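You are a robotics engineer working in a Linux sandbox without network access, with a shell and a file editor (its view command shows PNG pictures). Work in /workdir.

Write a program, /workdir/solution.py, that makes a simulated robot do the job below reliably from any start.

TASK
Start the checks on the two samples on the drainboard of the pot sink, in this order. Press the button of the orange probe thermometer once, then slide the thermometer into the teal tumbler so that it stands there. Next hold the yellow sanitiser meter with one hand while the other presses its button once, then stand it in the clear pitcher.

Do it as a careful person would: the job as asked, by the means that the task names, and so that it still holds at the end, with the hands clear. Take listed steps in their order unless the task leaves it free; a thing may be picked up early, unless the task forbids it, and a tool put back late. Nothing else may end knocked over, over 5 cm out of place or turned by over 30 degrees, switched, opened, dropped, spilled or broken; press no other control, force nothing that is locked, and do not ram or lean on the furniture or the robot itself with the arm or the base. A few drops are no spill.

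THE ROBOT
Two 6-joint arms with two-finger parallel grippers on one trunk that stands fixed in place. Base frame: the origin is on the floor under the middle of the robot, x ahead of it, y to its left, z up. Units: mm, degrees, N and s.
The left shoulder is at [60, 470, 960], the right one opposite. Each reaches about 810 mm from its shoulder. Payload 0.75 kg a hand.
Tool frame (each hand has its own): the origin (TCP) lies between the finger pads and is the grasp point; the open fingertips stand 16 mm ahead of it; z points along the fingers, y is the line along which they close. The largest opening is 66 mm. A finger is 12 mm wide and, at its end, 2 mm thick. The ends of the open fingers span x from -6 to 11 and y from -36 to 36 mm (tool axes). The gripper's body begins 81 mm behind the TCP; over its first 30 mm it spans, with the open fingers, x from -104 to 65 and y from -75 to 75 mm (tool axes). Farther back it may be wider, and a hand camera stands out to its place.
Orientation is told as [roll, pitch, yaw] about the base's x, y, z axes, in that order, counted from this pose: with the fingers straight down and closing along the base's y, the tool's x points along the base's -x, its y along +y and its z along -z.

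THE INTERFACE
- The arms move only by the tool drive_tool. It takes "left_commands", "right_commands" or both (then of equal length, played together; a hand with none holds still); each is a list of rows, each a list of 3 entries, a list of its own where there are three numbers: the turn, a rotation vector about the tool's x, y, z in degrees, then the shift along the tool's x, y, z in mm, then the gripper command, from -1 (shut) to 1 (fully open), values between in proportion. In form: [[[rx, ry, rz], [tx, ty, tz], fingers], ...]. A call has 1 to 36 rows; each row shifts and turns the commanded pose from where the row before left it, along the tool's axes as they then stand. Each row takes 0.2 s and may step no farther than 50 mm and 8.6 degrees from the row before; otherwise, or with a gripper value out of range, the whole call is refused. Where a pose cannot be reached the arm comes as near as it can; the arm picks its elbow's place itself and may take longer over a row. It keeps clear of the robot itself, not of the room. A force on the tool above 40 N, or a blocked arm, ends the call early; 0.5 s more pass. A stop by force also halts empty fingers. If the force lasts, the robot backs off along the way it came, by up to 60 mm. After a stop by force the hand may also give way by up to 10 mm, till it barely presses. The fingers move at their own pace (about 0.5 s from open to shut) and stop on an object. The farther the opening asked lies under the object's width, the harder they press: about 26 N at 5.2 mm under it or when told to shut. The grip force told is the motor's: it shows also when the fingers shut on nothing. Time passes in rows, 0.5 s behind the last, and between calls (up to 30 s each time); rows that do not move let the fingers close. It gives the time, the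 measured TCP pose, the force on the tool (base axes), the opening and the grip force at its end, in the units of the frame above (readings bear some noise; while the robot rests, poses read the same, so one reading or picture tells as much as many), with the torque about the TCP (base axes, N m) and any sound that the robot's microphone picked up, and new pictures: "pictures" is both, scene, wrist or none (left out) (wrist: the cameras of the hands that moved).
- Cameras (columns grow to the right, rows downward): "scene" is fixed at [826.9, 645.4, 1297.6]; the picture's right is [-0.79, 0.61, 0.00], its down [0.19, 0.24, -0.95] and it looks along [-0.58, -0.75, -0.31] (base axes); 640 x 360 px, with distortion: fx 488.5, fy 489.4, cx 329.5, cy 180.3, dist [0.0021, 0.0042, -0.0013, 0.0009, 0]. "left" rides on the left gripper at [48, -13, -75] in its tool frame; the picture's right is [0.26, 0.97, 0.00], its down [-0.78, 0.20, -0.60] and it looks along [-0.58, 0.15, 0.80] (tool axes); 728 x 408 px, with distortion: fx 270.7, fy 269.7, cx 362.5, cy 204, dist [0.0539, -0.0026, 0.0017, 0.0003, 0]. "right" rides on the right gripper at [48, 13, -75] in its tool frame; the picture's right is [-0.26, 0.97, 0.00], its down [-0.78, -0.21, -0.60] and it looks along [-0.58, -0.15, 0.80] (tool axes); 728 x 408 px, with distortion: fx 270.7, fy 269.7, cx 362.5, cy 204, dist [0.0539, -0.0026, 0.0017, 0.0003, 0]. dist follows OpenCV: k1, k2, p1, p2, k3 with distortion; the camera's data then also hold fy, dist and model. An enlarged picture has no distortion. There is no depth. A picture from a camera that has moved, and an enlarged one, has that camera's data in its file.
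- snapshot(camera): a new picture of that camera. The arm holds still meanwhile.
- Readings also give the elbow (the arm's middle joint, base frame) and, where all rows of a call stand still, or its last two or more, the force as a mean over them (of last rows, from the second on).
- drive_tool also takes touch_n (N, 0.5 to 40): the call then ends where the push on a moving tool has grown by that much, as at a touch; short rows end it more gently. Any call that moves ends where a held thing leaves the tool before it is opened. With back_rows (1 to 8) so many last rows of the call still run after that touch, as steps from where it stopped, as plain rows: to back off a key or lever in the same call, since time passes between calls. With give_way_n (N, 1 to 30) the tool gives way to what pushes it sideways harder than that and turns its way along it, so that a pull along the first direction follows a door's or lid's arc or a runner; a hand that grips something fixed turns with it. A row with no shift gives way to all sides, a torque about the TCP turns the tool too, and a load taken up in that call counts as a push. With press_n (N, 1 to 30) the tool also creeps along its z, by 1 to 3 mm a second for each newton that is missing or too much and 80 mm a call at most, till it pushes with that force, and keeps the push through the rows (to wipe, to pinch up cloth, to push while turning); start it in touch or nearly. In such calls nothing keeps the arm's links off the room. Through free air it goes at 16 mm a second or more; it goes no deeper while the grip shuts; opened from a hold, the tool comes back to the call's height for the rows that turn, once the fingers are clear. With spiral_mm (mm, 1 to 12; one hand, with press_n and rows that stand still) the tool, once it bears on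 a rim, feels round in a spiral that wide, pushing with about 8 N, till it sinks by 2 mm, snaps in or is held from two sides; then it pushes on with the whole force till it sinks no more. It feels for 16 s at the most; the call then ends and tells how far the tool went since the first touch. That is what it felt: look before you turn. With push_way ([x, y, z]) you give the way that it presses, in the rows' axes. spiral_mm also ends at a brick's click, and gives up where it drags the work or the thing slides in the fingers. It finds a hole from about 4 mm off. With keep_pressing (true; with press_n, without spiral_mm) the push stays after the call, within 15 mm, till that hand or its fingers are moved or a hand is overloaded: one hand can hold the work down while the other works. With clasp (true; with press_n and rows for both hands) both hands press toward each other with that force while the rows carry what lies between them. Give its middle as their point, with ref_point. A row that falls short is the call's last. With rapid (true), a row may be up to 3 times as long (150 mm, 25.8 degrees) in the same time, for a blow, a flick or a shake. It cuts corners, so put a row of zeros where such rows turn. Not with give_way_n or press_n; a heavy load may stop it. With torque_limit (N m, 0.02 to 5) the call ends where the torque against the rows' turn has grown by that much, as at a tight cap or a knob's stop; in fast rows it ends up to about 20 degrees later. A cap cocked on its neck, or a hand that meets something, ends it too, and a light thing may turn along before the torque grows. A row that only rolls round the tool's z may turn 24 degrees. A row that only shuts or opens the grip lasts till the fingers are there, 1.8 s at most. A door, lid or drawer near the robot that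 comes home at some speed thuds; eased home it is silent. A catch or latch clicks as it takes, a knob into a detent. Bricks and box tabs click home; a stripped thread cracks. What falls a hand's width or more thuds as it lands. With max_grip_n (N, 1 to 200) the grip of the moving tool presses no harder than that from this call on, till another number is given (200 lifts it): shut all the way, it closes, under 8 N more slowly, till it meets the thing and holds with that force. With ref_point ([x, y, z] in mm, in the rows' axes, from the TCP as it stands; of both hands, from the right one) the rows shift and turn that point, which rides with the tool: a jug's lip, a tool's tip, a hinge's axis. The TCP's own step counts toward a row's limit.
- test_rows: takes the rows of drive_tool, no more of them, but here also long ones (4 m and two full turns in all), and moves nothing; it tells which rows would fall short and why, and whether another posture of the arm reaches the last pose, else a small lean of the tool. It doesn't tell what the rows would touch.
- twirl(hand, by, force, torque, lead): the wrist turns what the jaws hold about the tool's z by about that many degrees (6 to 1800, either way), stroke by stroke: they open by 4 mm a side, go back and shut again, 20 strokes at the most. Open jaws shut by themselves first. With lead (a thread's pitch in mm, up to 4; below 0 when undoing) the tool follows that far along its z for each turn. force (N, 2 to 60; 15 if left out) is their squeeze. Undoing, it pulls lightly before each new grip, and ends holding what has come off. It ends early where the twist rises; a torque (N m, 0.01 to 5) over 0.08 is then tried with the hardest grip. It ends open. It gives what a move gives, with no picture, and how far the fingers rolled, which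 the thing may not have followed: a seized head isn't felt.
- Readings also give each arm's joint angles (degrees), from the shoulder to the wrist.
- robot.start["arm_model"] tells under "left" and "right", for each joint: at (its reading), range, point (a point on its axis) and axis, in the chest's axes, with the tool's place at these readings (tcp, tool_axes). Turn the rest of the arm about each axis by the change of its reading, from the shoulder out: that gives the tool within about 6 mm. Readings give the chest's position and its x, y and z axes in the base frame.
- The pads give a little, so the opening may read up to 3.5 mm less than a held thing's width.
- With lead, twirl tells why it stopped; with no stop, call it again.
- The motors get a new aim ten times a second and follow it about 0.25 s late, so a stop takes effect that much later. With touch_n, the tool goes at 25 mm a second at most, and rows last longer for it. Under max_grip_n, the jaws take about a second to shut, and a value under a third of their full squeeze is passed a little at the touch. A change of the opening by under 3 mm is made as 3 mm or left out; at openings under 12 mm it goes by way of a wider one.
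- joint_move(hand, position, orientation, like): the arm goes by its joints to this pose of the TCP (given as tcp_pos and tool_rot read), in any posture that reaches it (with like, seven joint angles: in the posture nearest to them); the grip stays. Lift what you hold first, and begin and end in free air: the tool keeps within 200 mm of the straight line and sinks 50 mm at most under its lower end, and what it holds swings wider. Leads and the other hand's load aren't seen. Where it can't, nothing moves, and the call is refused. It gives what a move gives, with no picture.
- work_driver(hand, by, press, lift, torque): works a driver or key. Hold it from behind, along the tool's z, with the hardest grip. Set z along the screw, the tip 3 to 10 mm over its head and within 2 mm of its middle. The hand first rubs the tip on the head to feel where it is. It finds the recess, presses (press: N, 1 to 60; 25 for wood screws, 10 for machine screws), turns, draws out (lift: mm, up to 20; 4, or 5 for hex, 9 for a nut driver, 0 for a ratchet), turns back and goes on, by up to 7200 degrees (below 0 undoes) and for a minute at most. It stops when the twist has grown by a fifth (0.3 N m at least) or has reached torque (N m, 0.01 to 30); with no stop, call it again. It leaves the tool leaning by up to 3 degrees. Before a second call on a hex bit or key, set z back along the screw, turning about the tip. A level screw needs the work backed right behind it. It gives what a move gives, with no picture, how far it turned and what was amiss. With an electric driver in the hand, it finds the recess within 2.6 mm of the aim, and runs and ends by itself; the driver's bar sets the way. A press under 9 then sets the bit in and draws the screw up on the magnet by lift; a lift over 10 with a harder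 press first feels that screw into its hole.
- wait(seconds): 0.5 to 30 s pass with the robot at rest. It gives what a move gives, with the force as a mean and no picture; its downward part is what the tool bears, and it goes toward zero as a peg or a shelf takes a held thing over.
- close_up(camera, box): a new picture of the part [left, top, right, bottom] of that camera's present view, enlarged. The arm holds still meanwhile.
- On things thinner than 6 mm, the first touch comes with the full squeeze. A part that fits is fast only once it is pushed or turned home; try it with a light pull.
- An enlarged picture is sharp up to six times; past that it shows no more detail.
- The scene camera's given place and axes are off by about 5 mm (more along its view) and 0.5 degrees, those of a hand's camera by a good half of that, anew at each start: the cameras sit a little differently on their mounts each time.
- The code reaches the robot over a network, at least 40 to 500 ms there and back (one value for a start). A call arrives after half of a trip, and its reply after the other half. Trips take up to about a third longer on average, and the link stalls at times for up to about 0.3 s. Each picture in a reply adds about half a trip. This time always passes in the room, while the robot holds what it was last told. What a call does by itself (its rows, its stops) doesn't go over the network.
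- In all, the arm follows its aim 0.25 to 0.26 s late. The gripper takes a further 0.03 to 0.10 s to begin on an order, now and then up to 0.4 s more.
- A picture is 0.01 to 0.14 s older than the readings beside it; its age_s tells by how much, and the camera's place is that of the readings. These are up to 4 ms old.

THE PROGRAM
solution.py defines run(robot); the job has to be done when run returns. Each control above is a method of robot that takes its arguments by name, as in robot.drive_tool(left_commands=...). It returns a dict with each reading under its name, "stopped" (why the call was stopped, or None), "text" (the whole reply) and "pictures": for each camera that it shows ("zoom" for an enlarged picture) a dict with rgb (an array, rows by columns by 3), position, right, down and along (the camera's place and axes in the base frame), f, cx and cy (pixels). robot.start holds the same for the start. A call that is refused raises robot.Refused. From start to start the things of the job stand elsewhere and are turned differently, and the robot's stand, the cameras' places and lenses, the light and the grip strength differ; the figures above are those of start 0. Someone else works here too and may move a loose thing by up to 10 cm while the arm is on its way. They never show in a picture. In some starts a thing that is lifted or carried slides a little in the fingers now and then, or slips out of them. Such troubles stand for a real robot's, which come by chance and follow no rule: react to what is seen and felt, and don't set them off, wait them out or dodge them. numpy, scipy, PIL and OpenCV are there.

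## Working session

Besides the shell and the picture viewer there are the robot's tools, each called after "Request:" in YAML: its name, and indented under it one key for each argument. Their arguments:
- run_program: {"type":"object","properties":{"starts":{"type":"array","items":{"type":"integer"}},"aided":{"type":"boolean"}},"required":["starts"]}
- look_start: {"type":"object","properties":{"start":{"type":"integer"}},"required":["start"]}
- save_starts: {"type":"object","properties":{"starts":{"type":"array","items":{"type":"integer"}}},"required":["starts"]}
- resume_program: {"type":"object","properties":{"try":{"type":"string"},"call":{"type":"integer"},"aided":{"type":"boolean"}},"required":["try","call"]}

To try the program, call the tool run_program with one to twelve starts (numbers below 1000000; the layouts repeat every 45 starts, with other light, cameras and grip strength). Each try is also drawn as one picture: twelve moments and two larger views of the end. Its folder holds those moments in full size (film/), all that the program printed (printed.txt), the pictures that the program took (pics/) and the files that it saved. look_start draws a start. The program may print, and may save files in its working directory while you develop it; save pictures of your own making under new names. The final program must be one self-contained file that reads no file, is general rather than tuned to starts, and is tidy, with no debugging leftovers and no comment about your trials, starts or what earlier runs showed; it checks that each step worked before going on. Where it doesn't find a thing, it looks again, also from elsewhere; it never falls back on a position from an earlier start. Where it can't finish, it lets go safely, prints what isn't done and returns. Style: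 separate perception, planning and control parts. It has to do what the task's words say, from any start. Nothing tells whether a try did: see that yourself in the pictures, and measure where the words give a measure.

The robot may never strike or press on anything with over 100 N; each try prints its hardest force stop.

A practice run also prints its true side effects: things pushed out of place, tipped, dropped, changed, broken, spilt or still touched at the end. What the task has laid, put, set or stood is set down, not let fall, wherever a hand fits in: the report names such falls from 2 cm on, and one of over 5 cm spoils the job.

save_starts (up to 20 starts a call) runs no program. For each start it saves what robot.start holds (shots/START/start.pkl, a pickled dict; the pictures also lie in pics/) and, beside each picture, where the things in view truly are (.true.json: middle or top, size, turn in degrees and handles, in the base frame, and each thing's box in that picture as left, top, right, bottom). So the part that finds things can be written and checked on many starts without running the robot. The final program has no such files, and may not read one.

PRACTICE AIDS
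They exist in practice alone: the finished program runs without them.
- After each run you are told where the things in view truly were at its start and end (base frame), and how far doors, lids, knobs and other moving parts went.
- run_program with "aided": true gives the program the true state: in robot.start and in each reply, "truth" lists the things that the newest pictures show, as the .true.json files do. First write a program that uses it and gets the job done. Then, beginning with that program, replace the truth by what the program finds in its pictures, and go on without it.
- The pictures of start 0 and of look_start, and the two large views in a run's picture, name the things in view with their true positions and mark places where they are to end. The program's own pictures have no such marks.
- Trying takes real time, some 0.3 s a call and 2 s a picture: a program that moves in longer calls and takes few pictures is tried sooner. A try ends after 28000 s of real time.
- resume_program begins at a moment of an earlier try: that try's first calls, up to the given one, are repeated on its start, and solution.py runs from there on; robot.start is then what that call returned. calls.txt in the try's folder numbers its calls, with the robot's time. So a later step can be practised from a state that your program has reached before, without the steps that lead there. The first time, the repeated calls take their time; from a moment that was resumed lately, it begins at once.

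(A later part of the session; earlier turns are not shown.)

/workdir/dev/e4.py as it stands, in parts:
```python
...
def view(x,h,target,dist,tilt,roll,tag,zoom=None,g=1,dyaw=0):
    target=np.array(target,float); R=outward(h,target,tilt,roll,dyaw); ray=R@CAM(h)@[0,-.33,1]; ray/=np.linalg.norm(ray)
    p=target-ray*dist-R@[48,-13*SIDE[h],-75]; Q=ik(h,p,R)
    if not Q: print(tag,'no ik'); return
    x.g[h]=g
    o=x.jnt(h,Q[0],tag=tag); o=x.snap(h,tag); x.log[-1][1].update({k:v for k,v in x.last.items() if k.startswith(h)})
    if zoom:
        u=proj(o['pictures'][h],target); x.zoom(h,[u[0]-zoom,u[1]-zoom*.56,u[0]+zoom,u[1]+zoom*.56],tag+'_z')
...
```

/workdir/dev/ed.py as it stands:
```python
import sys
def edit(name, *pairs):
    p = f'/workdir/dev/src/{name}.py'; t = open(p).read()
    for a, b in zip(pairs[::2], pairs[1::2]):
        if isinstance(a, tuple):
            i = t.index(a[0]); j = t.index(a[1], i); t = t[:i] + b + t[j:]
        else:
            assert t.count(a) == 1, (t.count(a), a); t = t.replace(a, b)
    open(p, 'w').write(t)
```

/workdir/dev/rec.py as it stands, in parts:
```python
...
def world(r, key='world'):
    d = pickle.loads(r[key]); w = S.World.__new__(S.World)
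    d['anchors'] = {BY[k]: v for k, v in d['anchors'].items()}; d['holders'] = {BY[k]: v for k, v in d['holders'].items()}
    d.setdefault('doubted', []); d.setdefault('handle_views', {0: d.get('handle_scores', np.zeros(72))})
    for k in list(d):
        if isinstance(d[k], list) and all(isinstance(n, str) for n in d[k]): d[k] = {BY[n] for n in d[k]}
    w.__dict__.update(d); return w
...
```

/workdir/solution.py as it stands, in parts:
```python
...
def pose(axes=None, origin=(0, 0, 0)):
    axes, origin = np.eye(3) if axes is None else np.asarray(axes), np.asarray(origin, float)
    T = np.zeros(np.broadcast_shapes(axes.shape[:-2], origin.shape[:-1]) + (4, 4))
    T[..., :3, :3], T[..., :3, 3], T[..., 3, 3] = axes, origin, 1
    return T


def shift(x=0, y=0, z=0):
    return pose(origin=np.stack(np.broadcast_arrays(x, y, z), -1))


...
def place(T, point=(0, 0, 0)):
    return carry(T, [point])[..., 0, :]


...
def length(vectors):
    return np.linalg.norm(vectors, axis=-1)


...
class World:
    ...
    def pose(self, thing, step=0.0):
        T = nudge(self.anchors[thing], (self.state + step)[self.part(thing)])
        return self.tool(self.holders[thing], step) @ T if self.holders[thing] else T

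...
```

```bash
cd /workdir/dev; cat > /tmp/e.py <<'EOF'
from ed import edit
edit('c_world',
"""        if isinstance(thing, Vessel) and not missing:
            if length(place(sighting.pose)[:2] - place(world.pose(thing))[:2]) < 25:
                return False  # So small a shift may well come from a poor view.
""",
"""        if isinstance(thing, Vessel) and not missing and any(world.holders.values()):
            if length(place(sighting.pose)[:2] - place(world.pose(thing))[:2]) < 25:
                return False  # A view past a loaded hand is too poor to tell so small a shift.
""")
EOF
PYTHONPATH=. python3 /tmp/e.py; ./build.sh debug; awk 'length>110' src/*.py | head; cat build.sh; python3 -c "import ast;ast.parse(open('/workdir/solution.py').read())"
```

```text
2247 solution.py
#!/bin/bash
# build.sh [final]
cd /workdir
cat dev/src/[a-f]_*.py > solution.py
[ "$1" = final ] || cat dev/debug.py >> solution.py
[ -n "$2" ] && cat $2 >> solution.py
python3 -m py_compile solution.py && wc -l solution.py
```

Request:
run_program:
  starts: [202,168,164,207,208,209,210,211,212,213,214,139]
  aided: true

```text
start 202: the program ran to its end; ended at 355 s after 156 calls; force stops 0; side effects: none; picture: runs/045_start202/film.png
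truly, at the start (base frame, mm): probe thermometer on key middle [510.0, 91.0, 922.0], slid to -0.0 (shut 0.0, open 4.0); probe thermometer middle [504.0, 183.0, 904.0], turned -176.0 degrees; teal cup top [395.0, 276.0, 897.0], turned 130.0 degrees; sanitiser meter middle [430.0, 61.0, 904.0], turned 180.0 degrees; sanitiser meter on key middle [430.0, -35.0, 922.0], slid to -0.0 (shut 0.0, open 4.0); tumbler middle [395.0, 276.0, 956.0], turned 130.0 degrees; pitcher middle [578.0, -125.0, 977.0], turned -14.0 degrees
truly, at the end (base frame, mm): probe thermometer on key middle [392.0, 252.0, 1102.0], slid to -0.0 (shut 0.0, open 4.0); probe thermometer middle [393.0, 264.0, 1009.0], turned 174.0 degrees; teal cup top [395.0, 276.0, 897.0], turned 130.0 degrees; sanitiser meter middle [554.0, -109.0, 1004.0], turned -43.0 degrees; sanitiser meter on key middle [577.0, -85.0, 1097.0], slid to -0.0 (shut 0.0, open 4.0); tumbler middle [395.0, 276.0, 956.0], turned 130.0 degrees; pitcher middle [578.0, -125.0, 977.0], turned -14.0 degrees
truly, parts that move: probe thermometer on key slides from 0 (shut) to 4 (open) mm: -0 at the start, -0 to 3.1 on the way, -0 at the end; sanitiser meter on key slides from 0 (shut) to 4 (open) mm: -0 at the start, -0 to 2.9 on the way, -0 at the end
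Trouble: the thermometer is not where it was

start 168: the program ran to its end; ended at 338 s after 160 calls; force stops 0; side effects: none; picture: runs/045_start168/film.png
truly, at the start (base frame, mm): probe thermometer on key middle [587.0, 112.0, 922.0], slid to -0.0 (shut 0.0, open 4.0); probe thermometer middle [571.0, 21.0, 904.0], turned -10.0 degrees; teal cup top [316.0, 221.0, 897.0], turned 50.0 degrees; sanitiser meter middle [422.0, 51.0, 904.0], turned 4.0 degrees; sanitiser meter on key middle [415.0, 147.0, 922.0], slid to -0.0 (shut 0.0, open 4.0); tumbler middle [316.0, 221.0, 956.0], turned 50.0 degrees; pitcher middle [388.0, -210.0, 977.0], turned -57.0 degrees
truly, at the end (base frame, mm): probe thermometer on key middle [339.0, 228.0, 1103.0], slid to -0.0 (shut 0.0, open 4.0); probe thermometer middle [328.0, 224.0, 1009.0], turned -80.0 degrees; teal cup top [316.0, 221.0, 897.0], turned 50.0 degrees; sanitiser meter middle [382.0, -181.0, 1004.0], turned -85.0 degrees; sanitiser meter on key middle [414.0, -179.0, 1097.0], slid to -0.0 (shut 0.0, open 4.0); tumbler middle [316.0, 221.0, 956.0], turned 50.0 degrees; pitcher middle [388.0, -210.0, 977.0], turned -57.0 degrees
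truly, parts that move: probe thermometer on key slides from 0 (shut) to 4 (open) mm: -0 at the start, -0 to 4 on the way, -0 at the end; sanitiser meter on key slides from 0 (shut) to 4 (open) mm: -0 at the start, -0 to 2.5 on the way, -0 at the end

start 164: the program ran to its end; ended at 350 s after 151 calls; force stops 0; side effects: none; picture: runs/045_start164/film.png
truly, at the start (base frame, mm): probe thermometer on key middle [484.0, 19.0, 922.0], slid to -0.0 (shut 0.0, open 4.0); probe thermometer middle [525.0, 103.0, 904.0], turned 154.0 degrees; sanitiser meter middle [355.0, -30.0, 904.0], turned 147.0 degrees; sanitiser meter on key middle [303.0, -111.0, 922.0], slid to -0.0 (shut 0.0, open 4.0); pitcher middle [412.0, -223.0, 977.0], turned 0.0 degrees; tumbler middle [353.0, 149.0, 956.0], turned -66.0 degrees; glass rinser star middle [380.0, 1110.0, 909.0], slid to -0.0 (shut 0.0, open 8.0)
truly, at the end (base frame, mm): probe thermometer on key middle [375.0, 145.0, 1103.0], slid to -0.0 (shut 0.0, open 4.0); probe thermometer middle [365.0, 150.0, 1009.0], turned -90.0 degrees; teal cup top [353.0, 149.0, 897.0], turned -66.0 degrees; sanitiser meter middle [392.0, -225.0, 1004.0], turned -106.0 degrees; sanitiser meter on key middle [423.0, -235.0, 1097.0], slid to -0.0 (shut 0.0, open 4.0); pitcher middle [412.0, -223.0, 977.0], turned 0.0 degrees; tumbler middle [353.0, 149.0, 956.0], turned -66.0 degrees
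truly, parts that move: probe thermometer on key slides from 0 (shut) to 4 (open) mm: -0 at the start, -0 to 3.8 on the way, -0 at the end; sanitiser meter on key slides from 0 (shut) to 4 (open) mm: -0 at the start, -0 to 2.2 on the way, -0 at the end; glass rinser star slides from 0 (shut) to 8 (open) mm: -0 at the start, -0 to -0 on the way, -0 at the end
Trouble: the right arm stopped: stopped in row 7 (right hand): the held thing left the tool; the commanded pose is now the measured one

start 207: the program ran to its end; ended at 284 s after 143 calls; force stops 0; side effects: none; picture: runs/045_start207/film.png
truly, at the start (base frame, mm): probe thermometer on key middle [626.0, -142.0, 922.0], slid to -0.0 (shut 0.0, open 4.0); probe thermometer middle [559.0, -78.0, 904.0], turned -134.0 degrees; teal cup top [422.0, 134.0, 897.0], turned 170.0 degrees; sanitiser meter middle [380.0, -133.0, 904.0], turned 180.0 degrees; sanitiser meter on key middle [380.0, -229.0, 922.0], slid to -0.0 (shut 0.0, open 4.0); tumbler middle [422.0, 134.0, 956.0], turned 170.0 degrees; pitcher middle [412.0, -354.0, 977.0], turned 0.0 degrees
truly, at the end (base frame, mm): probe thermometer on key middle [440.0, 151.0, 1102.0], slid to -0.0 (shut 0.0, open 4.0); probe thermometer middle [431.0, 144.0, 1009.0], turned -49.0 degrees; teal cup top [422.0, 134.0, 897.0], turned 170.0 degrees; sanitiser meter middle [386.0, -345.0, 1004.0], turned -30.0 degrees; sanitiser meter on key middle [402.0, -317.0, 1097.0], slid to -0.0 (shut 0.0, open 4.0); pitcher middle [412.0, -354.0, 977.0], turned 0.0 degrees; tumbler middle [422.0, 134.0, 956.0], turned 170.0 degrees
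truly, parts that move: probe thermometer on key slides from 0 (shut) to 4 (open) mm: -0 at the start, -0 to 3.2 on the way, -0 at the end; sanitiser meter on key slides from 0 (shut) to 4 (open) mm: -0 at the start, -0 to 3.2 on the way, -0 at the end

start 208: the program ran to its end; ended at 418 s after 203 calls; force stops 0; side effects: none; picture: runs/045_start208/film.png
truly, at the start (base frame, mm): probe thermometer on key middle [510.0, 96.0, 922.0], slid to -0.0 (shut 0.0, open 4.0); probe thermometer middle [602.0, 102.0, 904.0], turned 94.0 degrees; teal cup top [522.0, 211.0, 897.0], turned -178.0 degrees; sanitiser meter middle [485.0, -28.0, 904.0], turned 75.0 degrees; sanitiser meter on key middle [392.0, -3.0, 922.0], slid to -0.0 (shut 0.0, open 4.0); tumbler middle [522.0, 211.0, 956.0], turned -178.0 degrees; pitcher middle [554.0, -188.0, 977.0], turned -20.0 degrees
truly, at the end (base frame, mm): probe thermometer on key middle [534.0, 190.0, 1103.0], slid to -0.0 (shut 0.0, open 4.0); probe thermometer middle [529.0, 200.0, 1009.0], turned -141.0 degrees; teal cup top [522.0, 211.0, 897.0], turned -179.0 degrees; sanitiser meter middle [515.0, -186.0, 1004.0], turned 153.0 degrees; sanitiser meter on key middle [502.0, -216.0, 1097.0], slid to -0.0 (shut 0.0, open 4.0); tumbler middle [522.0, 211.0, 956.0], turned -179.0 degrees; pitcher middle [554.0, -188.0, 977.0], turned -20.0 degrees
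truly, parts that move: probe thermometer on key slides from 0 (shut) to 4 (open) mm: -0 at the start, -0 to 2.5 on the way, -0 at the end; sanitiser meter on key slides from 0 (shut) to 4 (open) mm: -0 at the start, -0 to 2.4 on the way, -0 at the end
Trouble: the right arm stopped: stopped in row 17 (right hand): the held thing left the tool; the commanded pose is now the measured one

start 209: the program ran to its end; ended at 292 s after 142 calls; force stops 0; side effects: none; picture: runs/045_start209/film.png
truly, at the start (base frame, mm): probe thermometer on key middle [484.0, 19.0, 922.0], slid to -0.0 (shut 0.0, open 4.0); probe thermometer middle [525.0, 103.0, 904.0], turned 154.0 degrees; teal cup top [353.0, 149.0, 897.0], turned -66.0 degrees; sanitiser meter middle [355.0, -30.0, 904.0], turned 147.0 degrees; sanitiser meter on key middle [303.0, -111.0, 922.0], slid to -0.0 (shut 0.0, open 4.0); pitcher sink top [380.0, -223.0, 897.0], turned 0.0 degrees; pitcher middle [412.0, -223.0, 977.0], turned 0.0 degrees; tumbler middle [353.0, 149.0, 956.0], turned -66.0 degrees
truly, at the end (base frame, mm): probe thermometer on key middle [376.0, 147.0, 1103.0], slid to -0.0 (shut 0.0, open 4.0); probe thermometer middle [366.0, 149.0, 1009.0], turned -97.0 degrees; teal cup top [353.0, 149.0, 897.0], turned -66.0 degrees; sanitiser meter middle [391.0, -221.0, 1004.0], turned -87.0 degrees; sanitiser meter on key middle [423.0, -220.0, 1097.0], slid to -0.0 (shut 0.0, open 4.0); pitcher middle [412.0, -223.0, 977.0], turned 0.0 degrees; tumbler middle [353.0, 149.0, 956.0], turned -66.0 degrees
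truly, parts that move: probe thermometer on key slides from 0 (shut) to 4 (open) mm: -0 at the start, -0 to 2.7 on the way, -0 at the end; sanitiser meter on key slides from 0 (shut) to 4 (open) mm: -0 at the start, -0 to 2.4 on the way, -0 at the end
Trouble: the meter is not over the pitcher

start 210: the program ran to its end; ended at 408 s after 191 calls; force stops 0; side effects: none; picture: runs/045_start210/film.png
truly, at the start (base frame, mm): probe thermometer on key middle [533.0, -77.0, 922.0], slid to -0.0 (shut 0.0, open 4.0); probe thermometer middle [542.0, 15.0, 904.0], turned 174.0 degrees; teal cup top [390.0, 184.0, 897.0], turned -137.0 degrees; sanitiser meter middle [296.0, -29.0, 904.0], turned -177.0 degrees; sanitiser meter on key middle [302.0, -125.0, 922.0], slid to -0.0 (shut 0.0, open 4.0); pitcher middle [412.0, -254.0, 977.0], turned 0.0 degrees; tumbler middle [390.0, 184.0, 956.0], turned -137.0 degrees
truly, at the end (base frame, mm): probe thermometer on key middle [374.0, 166.0, 1102.0], slid to -0.0 (shut 0.0, open 4.0); probe thermometer middle [383.0, 174.0, 1009.0], turned 137.0 degrees; teal cup top [390.0, 184.0, 897.0], turned -137.0 degrees; sanitiser meter middle [383.0, -243.0, 1004.0], turned -2.0 degrees; sanitiser meter on key middle [383.0, -210.0, 1097.0], slid to -0.0 (shut 0.0, open 4.0); pitcher middle [412.0, -254.0, 977.0], turned 0.0 degrees; tumbler middle [390.0, 184.0, 956.0], turned -137.0 degrees
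truly, parts that move: probe thermometer on key slides from 0 (shut) to 4 (open) mm: -0 at the start, -0 to 3.4 on the way, -0 at the end; sanitiser meter on key slides from 0 (shut) to 4 (open) mm: -0 at the start, -0 to 2.1 on the way, -0 at the end
Trouble: the meter is not where it was

start 211: the program ran to its end; ended at 323 s after 149 calls; force stops 0; side effects: none; picture: runs/045_start211/film.png
truly, at the start (base frame, mm): probe thermometer on key middle [642.0, 147.0, 922.0], slid to -0.0 (shut 0.0, open 4.0); probe thermometer middle [642.0, 55.0, 904.0], turned 0.0 degrees; teal cup top [511.0, 241.0, 897.0], turned -113.0 degrees; sanitiser meter middle [343.0, 130.0, 904.0], turned 165.0 degrees; sanitiser meter on key middle [317.0, 37.0, 922.0], slid to -0.0 (shut 0.0, open 4.0); pitcher middle [369.0, -132.0, 977.0], turned -2.0 degrees; tumbler middle [511.0, 241.0, 956.0], turned -113.0 degrees
truly, at the end (base frame, mm): probe thermometer on key middle [455.0, 224.0, 1091.0], slid to -0.0 (shut 0.0, open 4.0); probe thermometer middle [498.0, 239.0, 1009.0], turned -72.0 degrees; teal cup top [511.0, 241.0, 897.0], turned -112.0 degrees; sanitiser meter middle [339.0, -143.0, 1004.0], turned -168.0 degrees; sanitiser meter on key middle [347.0, -175.0, 1097.0], slid to -0.0 (shut 0.0, open 4.0); pitcher middle [369.0, -132.0, 977.0], turned -2.0 degrees; tumbler middle [511.0, 241.0, 956.0], turned -112.0 degrees
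truly, parts that move: probe thermometer on key slides from 0 (shut) to 4 (open) mm: -0 at the start, -0 to 2.5 on the way, -0 at the end; sanitiser meter on key slides from 0 (shut) to 4 (open) mm: -0 at the start, -0 to 3.2 on the way, -0 at the end

start 212: the simulator could not run this start; take another

start 213: the program ran to its end; ended at 368 s after 150 calls; force stops 0; side effects: none; picture: runs/045_start213/film.png
truly, at the start (base frame, mm): probe thermometer on key middle [587.0, 112.0, 922.0], slid to -0.0 (shut 0.0, open 4.0); probe thermometer middle [571.0, 21.0, 904.0], turned -10.0 degrees; teal cup top [316.0, 221.0, 897.0], turned 50.0 degrees; sanitiser meter middle [422.0, 50.0, 904.0], turned 4.0 degrees; sanitiser meter on key middle [415.0, 147.0, 922.0], slid to -0.0 (shut 0.0, open 4.0); tumbler middle [316.0, 221.0, 956.0], turned 50.0 degrees; pitcher middle [388.0, -210.0, 977.0], turned -57.0 degrees
truly, at the end (base frame, mm): probe thermometer on key middle [340.0, 224.0, 1102.0], slid to -0.0 (shut 0.0, open 4.0); probe thermometer middle [329.0, 223.0, 1009.0], turned -84.0 degrees; teal cup top [316.0, 221.0, 897.0], turned 50.0 degrees; sanitiser meter middle [382.0, -184.0, 1004.0], turned -91.0 degrees; sanitiser meter on key middle [415.0, -185.0, 1097.0], slid to -0.0 (shut 0.0, open 4.0); tumbler middle [316.0, 221.0, 956.0], turned 50.0 degrees; pitcher middle [388.0, -210.0, 977.0], turned -57.0 degrees
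truly, parts that move: probe thermometer on key slides from 0 (shut) to 4 (open) mm: -0 at the start, -0 to 4 on the way, -0 at the end; sanitiser meter on key slides from 0 (shut) to 4 (open) mm: -0 at the start, -0 to 2.6 on the way, -0 at the end
Trouble: the right hand does not see the meter

start 214: the program ran to its end; ended at 355 s after 151 calls; force stops 0; side effects: none; picture: runs/045_start214/film.png
truly, at the start (base frame, mm): probe thermometer on key middle [623.0, 146.0, 922.0], slid to -0.0 (shut 0.0, open 4.0); probe thermometer middle [594.0, 58.0, 904.0], turned -18.0 degrees; teal cup top [330.0, 261.0, 897.0], turned -162.0 degrees; sanitiser meter middle [397.0, 33.0, 904.0], turned -101.0 degrees; sanitiser meter on key middle [492.0, 14.0, 922.0], slid to -0.0 (shut 0.0, open 4.0); tumbler middle [330.0, 261.0, 956.0], turned -162.0 degrees; pitcher middle [412.0, -142.0, 977.0], turned 0.0 degrees
truly, at the end (base frame, mm): probe thermometer on key middle [352.0, 268.0, 1103.0], slid to -0.0 (shut 0.0, open 4.0); probe thermometer middle [342.0, 266.0, 1009.0], turned -72.0 degrees; teal cup top [330.0, 261.0, 897.0], turned -163.0 degrees; sanitiser meter middle [382.0, -130.0, 1004.0], turned -16.0 degrees; sanitiser meter on key middle [392.0, -99.0, 1097.0], slid to -0.0 (shut 0.0, open 4.0); tumbler middle [330.0, 261.0, 956.0], turned -163.0 degrees; pitcher middle [412.0, -142.0, 977.0], turned 0.0 degrees
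truly, parts that move: probe thermometer on key slides from 0 (shut) to 4 (open) mm: -0 at the start, -0 to 3.3 on the way, -0 at the end; sanitiser meter on key slides from 0 (shut) to 4 (open) mm: -0 at the start, -0 to 3.1 on the way, -0 at the end

start 139: the program ran to its end; ended at 278 s after 133 calls; force stops 0; side effects: none; picture: runs/045_start139/film.png
truly, at the start (base frame, mm): probe thermometer on key middle [548.0, 145.0, 922.0], slid to -0.0 (shut 0.0, open 4.0); probe thermometer middle [557.0, 53.0, 904.0], turned 5.0 degrees; sanitiser meter middle [361.0, 42.0, 904.0], turned 143.0 degrees; sanitiser meter on key middle [303.0, -35.0, 922.0], slid to -0.0 (shut 0.0, open 4.0); tumbler middle [471.0, 249.0, 956.0], turned -35.0 degrees; pitcher middle [412.0, -143.0, 977.0], turned 0.0 degrees
truly, at the end (base frame, mm): probe thermometer on key middle [422.0, 221.0, 1092.0], slid to -0.0 (shut 0.0, open 4.0); probe thermometer middle [461.0, 243.0, 1009.0], turned -60.0 degrees; sanitiser meter middle [382.0, -131.0, 1004.0], turned -16.0 degrees; sanitiser meter on key middle [392.0, -100.0, 1097.0], slid to -0.0 (shut 0.0, open 4.0); tumbler middle [471.0, 249.0, 956.0], turned -35.0 degrees; pitcher middle [412.0, -143.0, 977.0], turned 0.0 degrees
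truly, parts that move: probe thermometer on key slides from 0 (shut) to 4 (open) mm: -0 at the start, -0 to 3.7 on the way, -0 at the end; sanitiser meter on key slides from 0 (shut) to 4 (open) mm: -0 at the start, -0 to 4 on the way, -0 at the end
```

View /workdir/runs/045_start211/film.png

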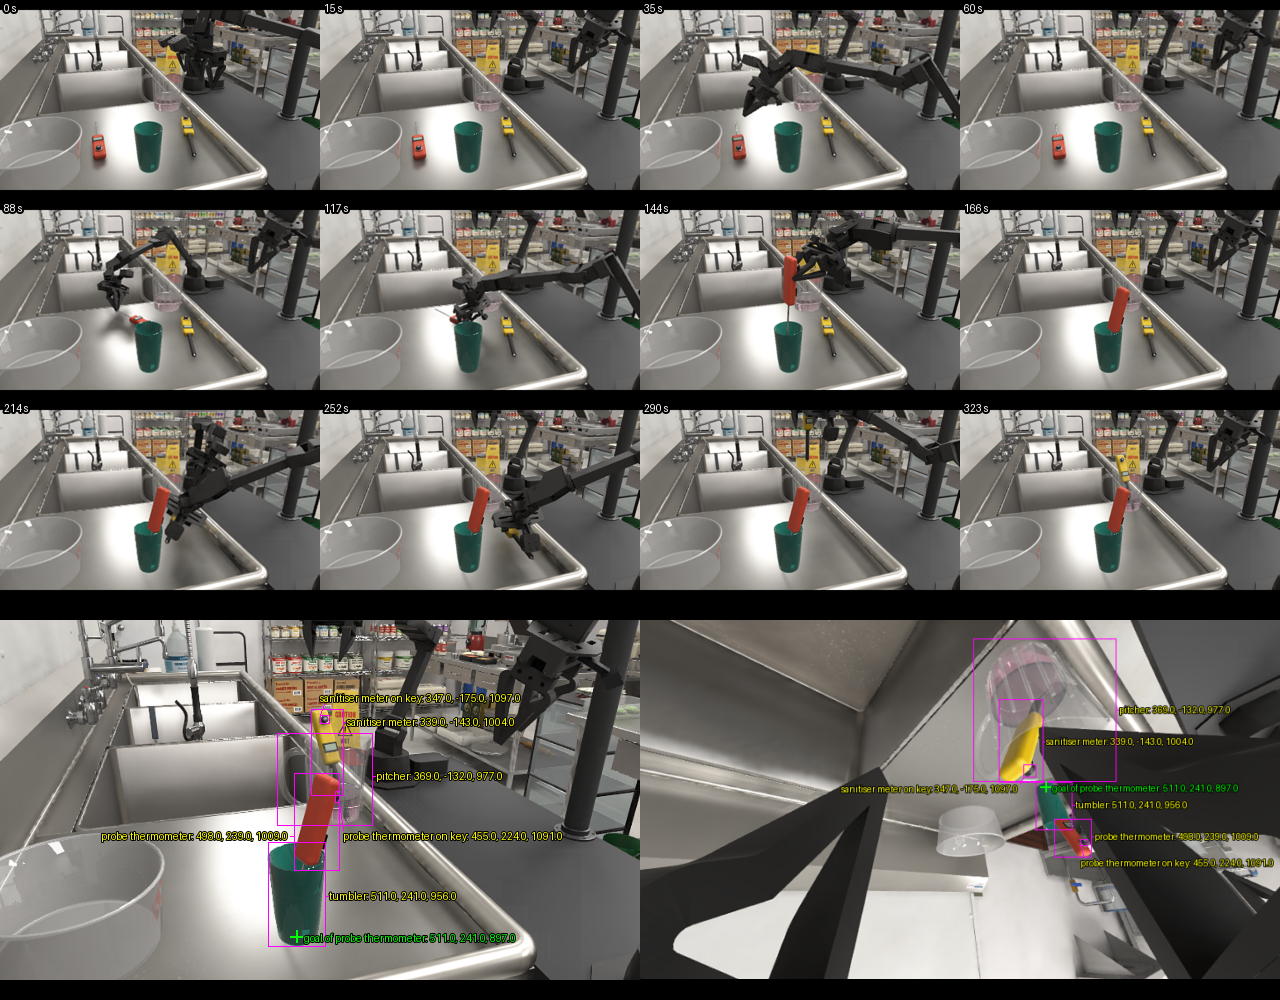

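```bash
cd /workdir/dev; cat src/a_model.py
```

```text
"""Start the checks on the two samples on the drainboard.

The thermometer's button is pressed and the thermometer is stood in the tumbler. Then one hand
holds the meter up while the other presses its button, and the meter is stood in the pitcher.

Parts: models, perception, planning, control, job. Units are mm and degrees. A pose is a 4 x 4
matrix in the base frame; most geometric functions also take stacks of poses.
"""
from collections import Counter
from copy import deepcopy
from dataclasses import dataclass
from functools import cached_property, partial
from itertools import product

import cv2
import numpy as np
from scipy.sparse.csgraph import dijkstra
from scipy.spatial.distance import cdist
from scipy.spatial.transform import Rotation

# ======================================================================================
# Models: geometry, the robot and the things
# ======================================================================================

X, Y, Z = 0, 1, 2
UP = np.array([0.0, 0.0, 1.0])


def pose(axes=None, origin=(0, 0, 0)):
    axes, origin = np.eye(3) if axes is None else np.asarray(axes), np.asarray(origin, float)
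    T = np.zeros(np.broadcast_shapes(axes.shape[:-2], origin.shape[:-1]) + (4, 4))
    T[..., :3, :3], T[..., :3, 3], T[..., 3, 3] = axes, origin, 1
    return T


def shift(x=0, y=0, z=0):
    return pose(origin=np.stack(np.broadcast_arrays(x, y, z), -1))


def turn(axis, degrees):
    angle = np.radians(degrees)
    i, j = (axis + 1) % 3, (axis + 2) % 3
    T = np.tile(np.eye(4), np.shape(angle) + (1, 1))
    T[..., i, i] = T[..., j, j] = np.cos(angle)
    T[..., j, i], T[..., i, j] = np.sin(angle), -np.sin(angle)
    return T


def inverse(T):
    axes = np.swapaxes(T[..., :3, :3], -1, -2)
    return pose(axes, -(axes @ T[..., :3, 3:])[..., 0])


def carry(T, points):
    """Points given in the frame T, in the frame that T is given in."""
    return np.asarray(points, float) @ np.swapaxes(T[..., :3, :3], -1, -2) + T[..., None, :3, 3]


def place(T, point=(0, 0, 0)):
    return carry(T, [point])[..., 0, :]


def nudge(T, step):
    """T shifted by step[:3] and turned by the rotation vector step[3:], in its own axes."""
    return T @ pose(Rotation.from_rotvec(step[3:], degrees=True).as_matrix(), step[:3])


def offset(A, B):
    """The step that nudges A into B."""
    T = inverse(A) @ B
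    return np.r_[T[:3, 3], Rotation.from_matrix(T[:3, :3]).as_rotvec(degrees=True)]


def heading(T):
    """The direction of a frame's x axis seen from above."""
    return np.degrees(np.arctan2(T[..., Y, X], T[..., X, X]))


def roll_toward(direction, step=90):
    """The turn about x, in whole steps, that brings the z axis nearest to a direction."""
    return step * np.round(np.degrees(np.arctan2(-direction[Y], direction[Z])) / step)


def length(vectors):
    return np.linalg.norm(vectors, axis=-1)


def between(value, limits):
    return limits[0] < value < limits[1]


def grid(*axes):
    """Every combination of the given values, as one flat array for each axis."""
    return [a.ravel().astype(float) for a in np.meshgrid(*axes, indexing="ij")]


def ring(radius, z, x=0.0, count=24):
    angle = np.linspace(0, 2 * np.pi, count, endpoint=False)
    return np.c_[x + radius * np.cos(angle), radius * np.sin(angle), np.full(count, z)]


def resample(line, count):
    knots = np.linspace(0, len(line) - 1, count)
    return np.stack([np.interp(knots, range(len(line)), column) for column in np.transpose(line)], -1)


def jacobian(function, size, step=0.02):
    return np.stack([(function(e) - function(-e)) / (2 * step) for e in np.eye(size) * step], -1)


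# --- The robot ---

SIDE = {"left": 1, "right": -1}
OTHER = {"left": "right", "right": "left"}
UPPER_ARM, FOREARM, HAND_LENGTH = (60.0, 0.0, 300.0), 300.0, 200.0
MAX_OPENING = 66.0
FINGERTIP = (3.7, 0.0, 16.0)


def shoulder(hand):
    return np.array([60.0, 470.0 * SIDE[hand], 960.0])


def arm_frames(hand, q):
    """The frames of the elbow and the tool at the joint angles q."""
    q, side = np.asarray(q, float), SIDE[hand]
    elbow = (shift(*shoulder(hand)) @ turn(Z, -side * q[..., 0]) @ turn(Y, q[..., 1])
             @ shift(*UPPER_ARM) @ turn(Y, q[..., 2]))
    tool = (elbow @ shift(z=FOREARM) @ turn(Z, -side * q[..., 3]) @ turn(Y, q[..., 4])
            @ turn(Z, -side * q[..., 5]) @ shift(z=HAND_LENGTH))
    return elbow, tool


def tool_pose(hand, q):
    return arm_frames(hand, q)[1]


def joint_angles(hand, tool):
    """The joint angles for a tool pose, with elbow up and wrist bent down; NaN out of reach."""
    wrist = place(tool, (0, 0, -HAND_LENGTH)) - shoulder(hand)
    upper, crook = length(UPPER_ARM), np.arctan2(UPPER_ARM[X], UPPER_ARM[Z])
    cosine = (length(wrist) ** 2 - upper ** 2 - FOREARM ** 2) / (2 * upper * FOREARM)
    bend = np.arccos(np.where(abs(cosine) <= 1, cosine, np.nan))
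    swing = np.arctan2(wrist[..., Y], wrist[..., X])
    lean = (np.arctan2(length(wrist[..., :2]), wrist[..., Z])
            - np.arctan2(FOREARM * np.sin(bend), upper + FOREARM * np.cos(bend)))
    M = turn(Y, -np.degrees(lean + bend)) @ turn(Z, -np.degrees(swing)) @ tool
    side = SIDE[hand]
    return np.degrees(np.stack([
        -side * swing, lean - crook, bend + crook,
        -side * np.arctan2(M[..., 1, 2], M[..., 0, 2]), np.arccos(np.clip(M[..., 2, 2], -1, 1)),
        -side * np.arctan2(M[..., 2, 1], -M[..., 2, 0])], -1))


def camera_mount(hand):
    """A hand's camera in its tool frame, as built: axes right, down, along."""
    side = SIDE[hand]
    axes = np.array([[0.256 * side, 0.967, 0.0], [-0.776, 0.206 * side, -0.596],
                     [-0.577, 0.153 * side, 0.803]]).T
    return pose(Rotation.from_matrix(axes).as_matrix(), (48.3, -13.0 * side, -75.0))


def finger_balls(opening):
    """Balls (x, y, z, radius) that cover the fingers."""
    finger = [(3.5, 1, 12, 4), (3, 2, 4, 7), (1, 5, -8, 11), (0, 10, -24, 16), (-14, 12, -40, 14),
              (16, 12, -36, 14), (0, 12, -60, 21)]
    return np.array([(x, s * (opening / 2 + y), z, r) for s in (-1, 1) for x, y, z, r in finger])


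def body_balls(hand):
    """Balls that cover the gripper's rail, its two camera housings and the wrist."""
    side = SIDE[hand]
    rail = [(x, y, -92, 20) for x in (-13, 13) for y in (-59, -30, 0, 30, 59)]
    housing = [(x, y, z, 23) for x, z in ((-94, -104), (-68, -117)) for y in (-10, 10)]
    camera = [(55, -13 * side, -86, 14), (37, -13 * side, -92, 12)]
    wrist = [(-42, 0, -120, 18), (0, 0, -125, 35), (0, 0, -162, 34), (0, 0, -200, 36)]
    return np.array(rail + housing + camera + wrist, float)


def arm_balls(hand, q, opening):
    """Centres and radii of balls that cover the whole arm: fingers, gripper, links."""
    elbow, tool = arm_frames(hand, q)
    gripper = np.r_[finger_balls(opening), body_balls(hand)]
    forearm = carry(elbow, [(0, 0, z) for z in range(0, 261, 43)])
    base = shoulder(hand)
    upper = base + (place(elbow) - base)[..., None, :] * np.linspace(0.1, 0.85, 5)[:, None]
    centres = np.concatenate([carry(tool, gripper[:, :3]), forearm, upper], -2)
    return centres, np.r_[gripper[:, 3], [36] * 7, [48] * 5]


FINGER_BALL_COUNT = len(finger_balls(0))


def finger_hulls(opening):
    """Sets of points whose convex hulls just contain the fingers."""
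    blade = [(16.5, -2.5, 10, 1.5), (-21, -18, 16, 17)]
    root = [(-20, -18, 16, 17), (-29, -24, 28, 22), (-72, -28, 24, 26)]
    return [np.array([(x, s * (opening / 2 + y), z) for z, low, high, outer in sections
                      for x in (low, high) for y in (-0.5, outer)])
            for s in (-1, 1) for sections in (blade, root)]


def finger_outlines(hand):
    """The outlines of the open fingertips as the hand's camera sees them, in the tool frame."""
    near = [(11.9, -49.1, -8), (9.0, -33.3, 16), (-1.4, -33.2, 16), (-14.4, -36.9, -16)]
    far = [(-14.5, 36.5, -20), (-1.5, 32.8, 16), (8.7, 32.8, 16), (13.3, 44.8, -8)]
    return (np.array([near, far]) * (1, SIDE[hand], 1))[:, ::SIDE[hand]]


# --- The things ---

# The board's frame lies in its front left corner, under the middle of its rolled rims; x runs to
# the back and y to the left. The sink begins at its right edge, and a clear tub stands at its back.
BOARD_Z, BOARD_WIDTH = 893.0, 605.0
RIM_HEIGHT, RIM_RADIUS = 32.0, 19.0
TUB_HEIGHT, TUB_RADIUS = 108.0, 115.0

# An instrument's frame lies in the middle of its body: x runs from the probe to the button's
# end, z out of the face with the button and the display.
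BODY = np.array([60.0, 19.0, 11.0])
KEY_TOP = (35.0, 0.0, 23.0)
DISPLAY_X = -25.0

# A vessel's frame lies in the middle of its foot, z up; the pitcher's handle is on its x.
VESSEL_FLOOR = 4.0
HANDLE = np.array([(65, 0, 152), (90, 0, 153), (103, 0, 146), (112, 0, 132), (116, 0, 112),
                   (115, 0, 90), (110, 0, 67), (100, 0, 49), (86, 0, 35), (64, 0, 28)], float)
HANDLE_RADIUS = 7.5
SPOUT = (-70.0, 0.0, 165.0)


@dataclass(frozen=True)
class Shape:
    """A convex part. colour is 1 where it has the thing's colour, -1 where it is a patch
    without that colour, and 0 where it only hides other outlines."""
    points: np.ndarray
    colour: int
    samples: int


@dataclass(frozen=True)
class Instrument:
    name: str
    colour: str
    tip_x: float
    probe_radius: float

    @cached_property
    def shapes(self):
        a, b = np.radians(grid(range(0, 91, 18), range(0, 91, 18)))
        corner = BODY - (8, 8, 8.3) + 8 * np.c_[np.cos(a) * np.cos(b), np.sin(a) * np.cos(b), np.sin(b)]
        body = np.concatenate([corner * signs for signs in product((-1, 1), repeat=3)])
        x, top = KEY_TOP[X], KEY_TOP[Z]
        bezel = np.r_[ring(10.4, 11, x), ring(10.4, 15.2, x)]
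        key = np.r_[ring(7.7, 12, x), ring(7.7, top - 1.8, x), ring(6.2, top - 0.3, x)]
        display = np.c_[tuple(grid((DISPLAY_X - 10.3, DISPLAY_X + 10.3), (-17, 17), (10.5, 12.4)))]
        radius = self.probe_radius + 1
        probe = np.r_[ring(radius, -BODY[X] + 1), ring(radius, self.tip_x)][:, ::-1]
        return [Shape(body, 1, 120), Shape(bezel, -1, 30), Shape(key, -1, 24),
                Shape(display, -1, 40), Shape(probe, 0, 0)]

    @cached_property
    def balls(self):
        body = [(x, y, 0, 13) for x in (-49, -25, 0, 25, 49) for y in (-8, 8)]
        radius = self.probe_radius + 1
        probe = [(x, 0, 0, radius) for x in np.linspace(self.tip_x + radius, -70, 7)]
        return np.array(body + probe + [(KEY_TOP[X], 0, 15, 9)], float)

    @cached_property
    def footprint(self):
        return np.array([(self.tip_x, 0, 0)] + [BODY * (x, y, 0) for x in (-1, 1) for y in (-1, 1)])

    def lying(self, roll):
        """Its pose when it lies on a level top, turned about its x by roll."""
        face = turn(X, roll)
        return shift(z=-np.min([carry(face, s.points)[..., Z].min(-1) for s in self.shapes], 0)) @ face

    def standing(self, facing, tip_out, tip_height, lean):
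        """Its pose with the probe down. The tip lies tip_out toward facing, and it leans back."""
        return turn(Z, facing) @ shift(tip_out, 0, tip_height) @ turn(Y, -90 - lean) @ shift(-self.tip_x)


@dataclass(frozen=True)
class Vessel:
    """coloured gives the coloured part's (radius, z) at both ends. rest tells how far off the
    middle an instrument is let go: at its tip, and the other way at the rim."""
    name: str
    colour: str
    radius: float
    height: float
    coloured: tuple
    rest: tuple

    @cached_property
    def shapes(self):
        return [Shape(np.concatenate([ring(r, z, count=36) for r, z in self.coloured]), 1, 100)]

    @cached_property
    def footprint(self):
        return ring(self.coloured[0][0], 0, count=8)


THERMOMETER = Instrument("thermometer", "orange", tip_x=-175.0, probe_radius=2.0)
METER = Instrument("meter", "yellow", tip_x=-183.0, probe_radius=6.5)
TUMBLER = Vessel("tumbler", "teal", 38.0, 125.0, coloured=((28.5, 1), (38, 125)), rest=(15, 3))
PITCHER = Vessel("pitcher", "pink", 64.0, 167.0, coloured=((51, 4), (54, 54)), rest=(24, 38))
THINGS = (TUMBLER, THERMOMETER, METER, PITCHER)
```

```bash
cd /workdir/dev; cat src/d_plan.py | head -300
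```

```text
# ======================================================================================
# Planning
# ======================================================================================

# Outside the easy range friction grows or the wrist nears its straight position.
JOINT_RANGE = np.array([(-50, 125), (-80, 65), (42, 145), (-158, 158), (15, 115), (-164, 164)]).T
EASY_RANGE = np.array([(-30, 110), (-60, 50), (62, 130), (-120, 120), (32, 100), (-140, 140)]).T
JOINT_WEIGHTS = np.array([1, 1, 1, 0.5, 0.5, 0.5])
RISE = (0, -11, 5, 0, 0, 0)
TRAVEL_ROOM = 12.0
TRUNK = (0, 0, 70, 3000)
RANDOM = np.random.default_rng(0)
CLOSE, OVER_KEY, LIFT, WITHDRAW = 35.0, 12.0, 40.0, 70.0
GRASP_OPENING, PRESS_OPENING = 54.0, 2.0

# The poses of a way to an instrument: well off, just short of it, in contact, and raised.
OFF, NEAR, AT, RAISED = range(4)


class Trouble(Exception):
    """A step could not be planned or did not go as planned. blamed is the hand, if any, whose
    present pose is better not tried again."""

    def __init__(self, message, blamed=None):
        super().__init__(message)
        self.blamed = blamed


def feasible(plan, what, blamed=None):
    """The poses of a plan, which is a cost and poses, if it can be carried out."""
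    cost, poses = plan
    if not np.isfinite(cost):
        raise Trouble(f"no way to {what}", blamed)
    return poses


def strain(q):
    """A cost for postures near the joints' limits; infinite beyond them."""
    beyond = np.maximum((q - EASY_RANGE[0]) / (JOINT_RANGE[0] - EASY_RANGE[0]),
                        (q - EASY_RANGE[1]) / (JOINT_RANGE[1] - EASY_RANGE[1])).clip(0)
    return np.where((beyond <= 1).all(-1), (beyond ** 2).sum(-1), np.inf)


def tightness(room):
    """A cost for narrow gaps; the obstacles' margins may be used up, but at a high price."""
    return np.where(room > -6, 2 * (1 - room / 18).clip(0) ** 2 - 0.7 * room.clip(None, 0), np.inf)


def cheapest(costs, count):
    """The indices of so many lowest finite costs, in order."""
    return np.argsort(costs)[:min(count, np.isfinite(costs).sum())]


def assorted(costs):
    """The indices of the lowest finite costs, and of a sample of the higher ones."""
    order = cheapest(costs, len(costs))
    return np.r_[order[:200], order[200::len(order) // 100 + 1]]


def turned_alike(poses, T, within):
    cosines = (np.einsum("nij,ij->n", poses[:, :3, :3], T[:3, :3]) - 1) / 2
    return cosines > np.cos(np.radians(within))


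def ball_gaps(points, balls):
    """The distance from each point to the nearest of the balls."""
    gaps = cdist(points.reshape(-1, 3), balls[:, :3]) - balls[:, 3]
    return gaps.min(1, initial=np.inf).reshape(points.shape[:-1])


def placed(T, balls, margin=0.0):
    return np.c_[carry(T, balls[:, :3]), balls[:, 3] + margin]


def load_balls(thing, grasp):
    return placed(inverse(grasp), thing.balls)


def partner_margins(count):
    return np.where(np.arange(count) < FINGER_BALL_COUNT, 0, 15)


def lookouts(hand):
    """High poses from which a hand's camera overlooks the board. The first is the hand's home."""
    places = ((290, 350, -55), (220, 120, -15), (320, 350, -10), (420, 330, -90))
    return [shift(x, y * SIDE[hand], 1210) @ turn(Z, yaw * SIDE[hand]) @ turn(Y, 155) for x, y, yaw in places]


class Space:
    """The room that one arm has. Obstacles are balls and upright cylinders (x, y, radius, top),
    each grown by the least gap to be kept from it."""

    def __init__(self, world, hand, skip=None, partner=None):
        """partner: the other arm's joint angles, if that arm is to count as an obstacle."""
        self.world, self.hand = world, hand
        self.cylinders = [TRUNK]
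        if world.tub is not None:
            self.cylinders.append((*world.tub[:2], TUB_RADIUS + 12, BOARD_Z + TUB_HEIGHT + 6))
        self.balls, self.doubtful = np.array([(*shoulder(OTHER[hand]), 100)]), np.zeros((0, 4))
        for thing in world.anchors.keys() - {world.load(hand), skip}:
            T = world.pose(thing)
            if isinstance(thing, Vessel):
                self.cylinders.append((T[X, 3], T[Y, 3], thing.radius + 8, T[Z, 3] + thing.height + 6))
            else:
                self.add(placed(T, thing.balls, 3 if thing in world.flat else 14))
        if PITCHER in world.anchors:
            self.add(self._handle(0.05))
            self.doubtful = self._handle(0.25)
        if partner is not None:
            centres, radii = arm_balls(OTHER[hand], partner, world.openings[OTHER[hand]])
            self.add(np.c_[centres, radii + partner_margins(len(radii))])

    def _handle(self, lead):
        frames = self.world.pose(PITCHER) @ turn(Z, self.world.handle_yaws(lead))
        points = carry(frames, np.r_[HANDLE[1:-1], [SPOUT]]).reshape(-1, 3)
        return np.c_[points, np.full(len(points), HANDLE_RADIUS + 9)]

    def add(self, balls):
        self.balls = np.r_[self.balls, balls]

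    def _gaps(self, points, radii, low):
        """The gap round each ball. For low balls the board's level top does not count, and a
        doubtful obstacle never blocks."""
        x, y, z = np.moveaxis(carry(inverse(self.world.board), points), -1, 0)
        aside = np.where((x > 0) & (y < 0), np.minimum(x, -y), np.hypot(x.clip(None, 0), y.clip(0)))
        gaps = [np.where(low, np.inf, z - 8), np.hypot(aside, (z - RIM_HEIGHT).clip(0)) - RIM_RADIUS - 2,
                ball_gaps(points, self.balls), np.maximum(ball_gaps(points, self.doubtful), radii)]
        for cx, cy, radius, top in self.cylinders:
            out, up = length(points[..., :2] - (cx, cy)) - radius, points[..., Z] - top
            gaps.append(np.hypot(out.clip(0), up.clip(0)) + np.maximum(out, up).clip(None, 0))
        return np.min(gaps, 0) - radii

    def gaps(self, q, opening, load=None, working=True):
        """The gaps round the balls of the arm and of its load (given in the tool frame). At
        work, the fingers and the load may come down to the board."""
        centres, radii = arm_balls(self.hand, q, opening)
        gaps = self._gaps(centres, radii, working & (np.arange(len(radii)) < FINGER_BALL_COUNT))
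        if load is None:
            return gaps
        carried = carry(tool_pose(self.hand, q), load[:, :3])
        return np.concatenate([gaps, self._gaps(carried, load[:, 3], working)], -1)

    def reach(self, tools):
        """Joint angles and strain for sequences of tool poses that the arm is to pass through."""
        q = self.world.solve(self.hand, tools)
        smooth = (abs(np.diff(q, axis=-2)) < 50).all((-1, -2))
        return q, np.where(smooth, strain(q).max(-1), np.inf)

    def effort(self, tools):
        """A cost for the way from the arm's present posture to each tool pose."""
        moves = self.world.solve(self.hand, tools) - self.world.angles(self.hand)
        return np.nan_to_num(length(moves * JOINT_WEIGHTS) / 120)

    def costs(self, tools, openings, load=None):
        """The cost of each sequence of tool poses, with one opening for all poses or for each."""
        q, costs = self.reach(tools)
        able = np.isfinite(costs)
        if able.any():
            gaps = [self.gaps(q[able, k], opening, load).min(-1)
                    for k, opening in enumerate(np.broadcast_to(openings, q.shape[1]))]
            costs[able] += tightness(np.min(gaps, 0))
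        return costs

    def best(self, tools, preferences, openings, load=None):
        """The cost and index of the best sequence; obstacles are checked only as far as needed."""
        bounds = self.reach(tools)[1] + preferences
        order, best = np.argsort(bounds), (np.inf, 0)
        for batch in np.split(order, range(32, len(order), 32)):
            if not bounds[batch[0]] < best[0]:
                break
            costs = self.costs(tools[batch], openings, load) + preferences[batch]
            best = min(best, (costs.min(), batch[costs.argmin()]))
        return best


def plan_travel(world, hand, goal):
    """Joint angles to pass through on a free way to the goal angles. If it can be done, a held
    instrument stays over the board."""
    space, thing = Space(world, hand, partner=world.angles(OTHER[hand])), world.load(hand)
    load = load_balls(thing, world.grasp(thing)) if thing else None
    ends = np.array([world.angles(hand), goal])

    def gaps(q):
        return space.gaps(q, world.openings[hand], load, working=False)

    def gaps_over_board(q):
        return np.c_[gaps(q), world.inset(place(tool_pose(hand, q) @ inverse(world.grasp(thing)))) - 40]

    searches = [(gaps_over_board, 12), (gaps_over_board, 25)] if thing else [(gaps, 12)]
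    searches += [(gaps, 25), (gaps, 45), (lambda q: gaps(q) + 10, 25)]
    for measure, scatter in searches:
        share = RANDOM.uniform(-0.5, 1.5, (400, 1)).clip(0, 1)
        scatters = scatter * np.where(share % 1 == 0, RANDOM.uniform(0.2, 1, share.shape), 1)
        nodes = ends[0] + share * (ends[1] - ends[0])
        nodes += scatters * (RANDOM.normal(size=nodes.shape) * (0.8, 0.6, 0.8, 1, 1, 1) + (0, -1, 0, 0, 0, 0))
        route = free_route(ends, nodes[np.isfinite(strain(nodes))], measure)
        if route is not None:
            return route
    raise Trouble(f"no free way for the {hand} hand", hand)


def free_route(ends, nodes, gaps):
    """The shortest route between two postures over the given ones, or None. Near its ends the
    gaps may be as narrow as they are there."""
    end_gaps = gaps(ends)

    def spare(q):
        needed = (end_gaps - 2 + 0.3 * cdist(q, ends)[..., None]).min(1)
        return (gaps(q) - np.minimum(needed, TRAVEL_ROOM)).min(-1)

    def free(a, b):
        return spare(np.linspace(a, b, int(abs(b - a).max() / 2) + 2)).min() >= 0

    nodes = np.r_[ends, nodes[spare(nodes) > 5][:120]]
    steps, checked = cdist(nodes * JOINT_WEIGHTS, nodes * JOINT_WEIGHTS) + 10, set()
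    for _ in range(300):
        before = dijkstra(steps, indices=1, return_predecessors=True)[1]
        if before[0] < 0:
            break
        route = [0]
        while route[-1] != 1:
            route.append(before[route[-1]])
        for a, b in zip(route, route[1:]):
            if (a, b) not in checked and not free(nodes[a], nodes[b]):
                steps[a, b] = steps[b, a] = np.inf
                break
            checked.add((a, b))
        else:
            return nodes[route[1:]]
    return None


# --- Ways to touch an instrument ---

@dataclass
class Contacts:
    """Ways for a hand to come at an instrument, in its frame, with their costs for each hand
    and the fingers' opening at each of their poses."""
    ways: np.ndarray
    costs: dict
    openings: tuple

    def without(self, hand, way):
        """These contacts, less those in which the hand is turned much as on that way."""
        costs = np.where(turned_alike(self.ways[:, AT], way[AT], 30), np.inf, self.costs[hand])
        return Contacts(self.ways, {**self.costs, hand: costs}, self.openings)


def ways_to(tools, up=UP, over=0.0, lift=LIFT):
    """The ways to these tool poses. They come in along the fingers, raised by over."""
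    return np.stack([pose(origin=(over + 40) * up) @ tools @ shift(z=-45),
                     pose(origin=over * up) @ tools @ shift(z=-CLOSE),
                     tools, pose(origin=lift * up) @ tools], -3)


def touches(point):
    """Ways for the shut fingers to come down on a point of the face, with their lowest corner."""
    tilt, lean, spin = grid((0, 15, 30, 43, 55), range(0, 360, 15), range(0, 360, 20))
    tilt, lean, spin = (a[(tilt > 0) | (lean == 0)] for a in (tilt, lean, spin))
    tools = turn(Z, lean) @ turn(Y, tilt) @ turn(Z, spin) @ turn(X, 180)
    lowest = FINGERTIP + np.tanh(-4 * tools[:, Z, :3]) * (4.5, 2.5, 0)
    ways = ways_to(shift(*point) @ tools @ pose(origin=-lowest), over=OVER_KEY, lift=OVER_KEY)
    costs = (tilt / 40) ** 2 + (tools[:, Z, Y] / 0.7) ** 4
    return Contacts(ways, dict.fromkeys(SIDE, costs), (PRESS_OPENING,) * 4)


def slides():
    """Ways to bear on the middle of the face, clear of the button, to slide an instrument.
    Fingers that lie flatter than 45 degrees get little grip on it."""
    contacts = touches((-5, 0, BODY[Z] - 5))
    fingers = finger_balls(PRESS_OPENING)
    gaps = length(carry(contacts.ways[:, AT], fingers[:, :3]) - KEY_TOP) - fingers[:, 3]
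    flat = contacts.ways[:, AT, Z, Z] > -np.sqrt(0.5)
    costs = contacts.costs["left"] + tightness(gaps.min(-1) - 15) + 1 + 6 * flat
    return Contacts(contacts.ways, dict.fromkeys(SIDE, costs), contacts.openings)


def astride(tilt, flip, lean):
    """Tool poses whose fingertips stand astride the origin, across the x axis. A tilt above zero
    puts the hand toward +x, a lean to one side. Without a flip its camera looks toward -x."""
    return turn(X, lean) @ turn(Y, tilt) @ turn(Z, flip) @ turn(X, 180) @ shift(*np.negative(FINGERTIP))


def grasp_poses(along, tilt, flip, lean=0.0):
    """Grasps across an instrument's body, as deep as the board lets the fingertips go."""
    rise = 6 * abs(np.sin(np.radians(tilt))) + (GRASP_OPENING / 2 * abs(np.sin(np.radians(lean))) - 3).clip(0)
    return shift(along, 0, 4.5 - BODY[Z] + rise) @ astride(tilt, flip, lean)


def pinches(thing, T):
    """Ways to pinch the probe of an instrument that lies at T, to drag it by. The hand's camera
    looks toward its body, through fingers that narrow only at the end."""
    along, tilt, lean = grid((-110, -135, -160), range(-40, 41, 10), (0, -15, 15, -27, 27, -38, 38))
    tools = shift(along) @ turn(X, roll_toward(T[Z], 1) + lean) @ shift(z=-4) @ astride(tilt, 180, 0)
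    costs = ((along + 110) / 70) ** 2 + (tilt / 50) ** 2 + (lean / 28) ** 2 * thing.probe_radius / 2
    openings = np.repeat((GRASP_OPENING, 2 * thing.probe_radius + 17), 2)
    return Contacts(ways_to(tools, T[Z, :3], lift=0), dict.fromkeys(SIDE, costs), tuple(openings))


def insertions(thing, vessel):
```

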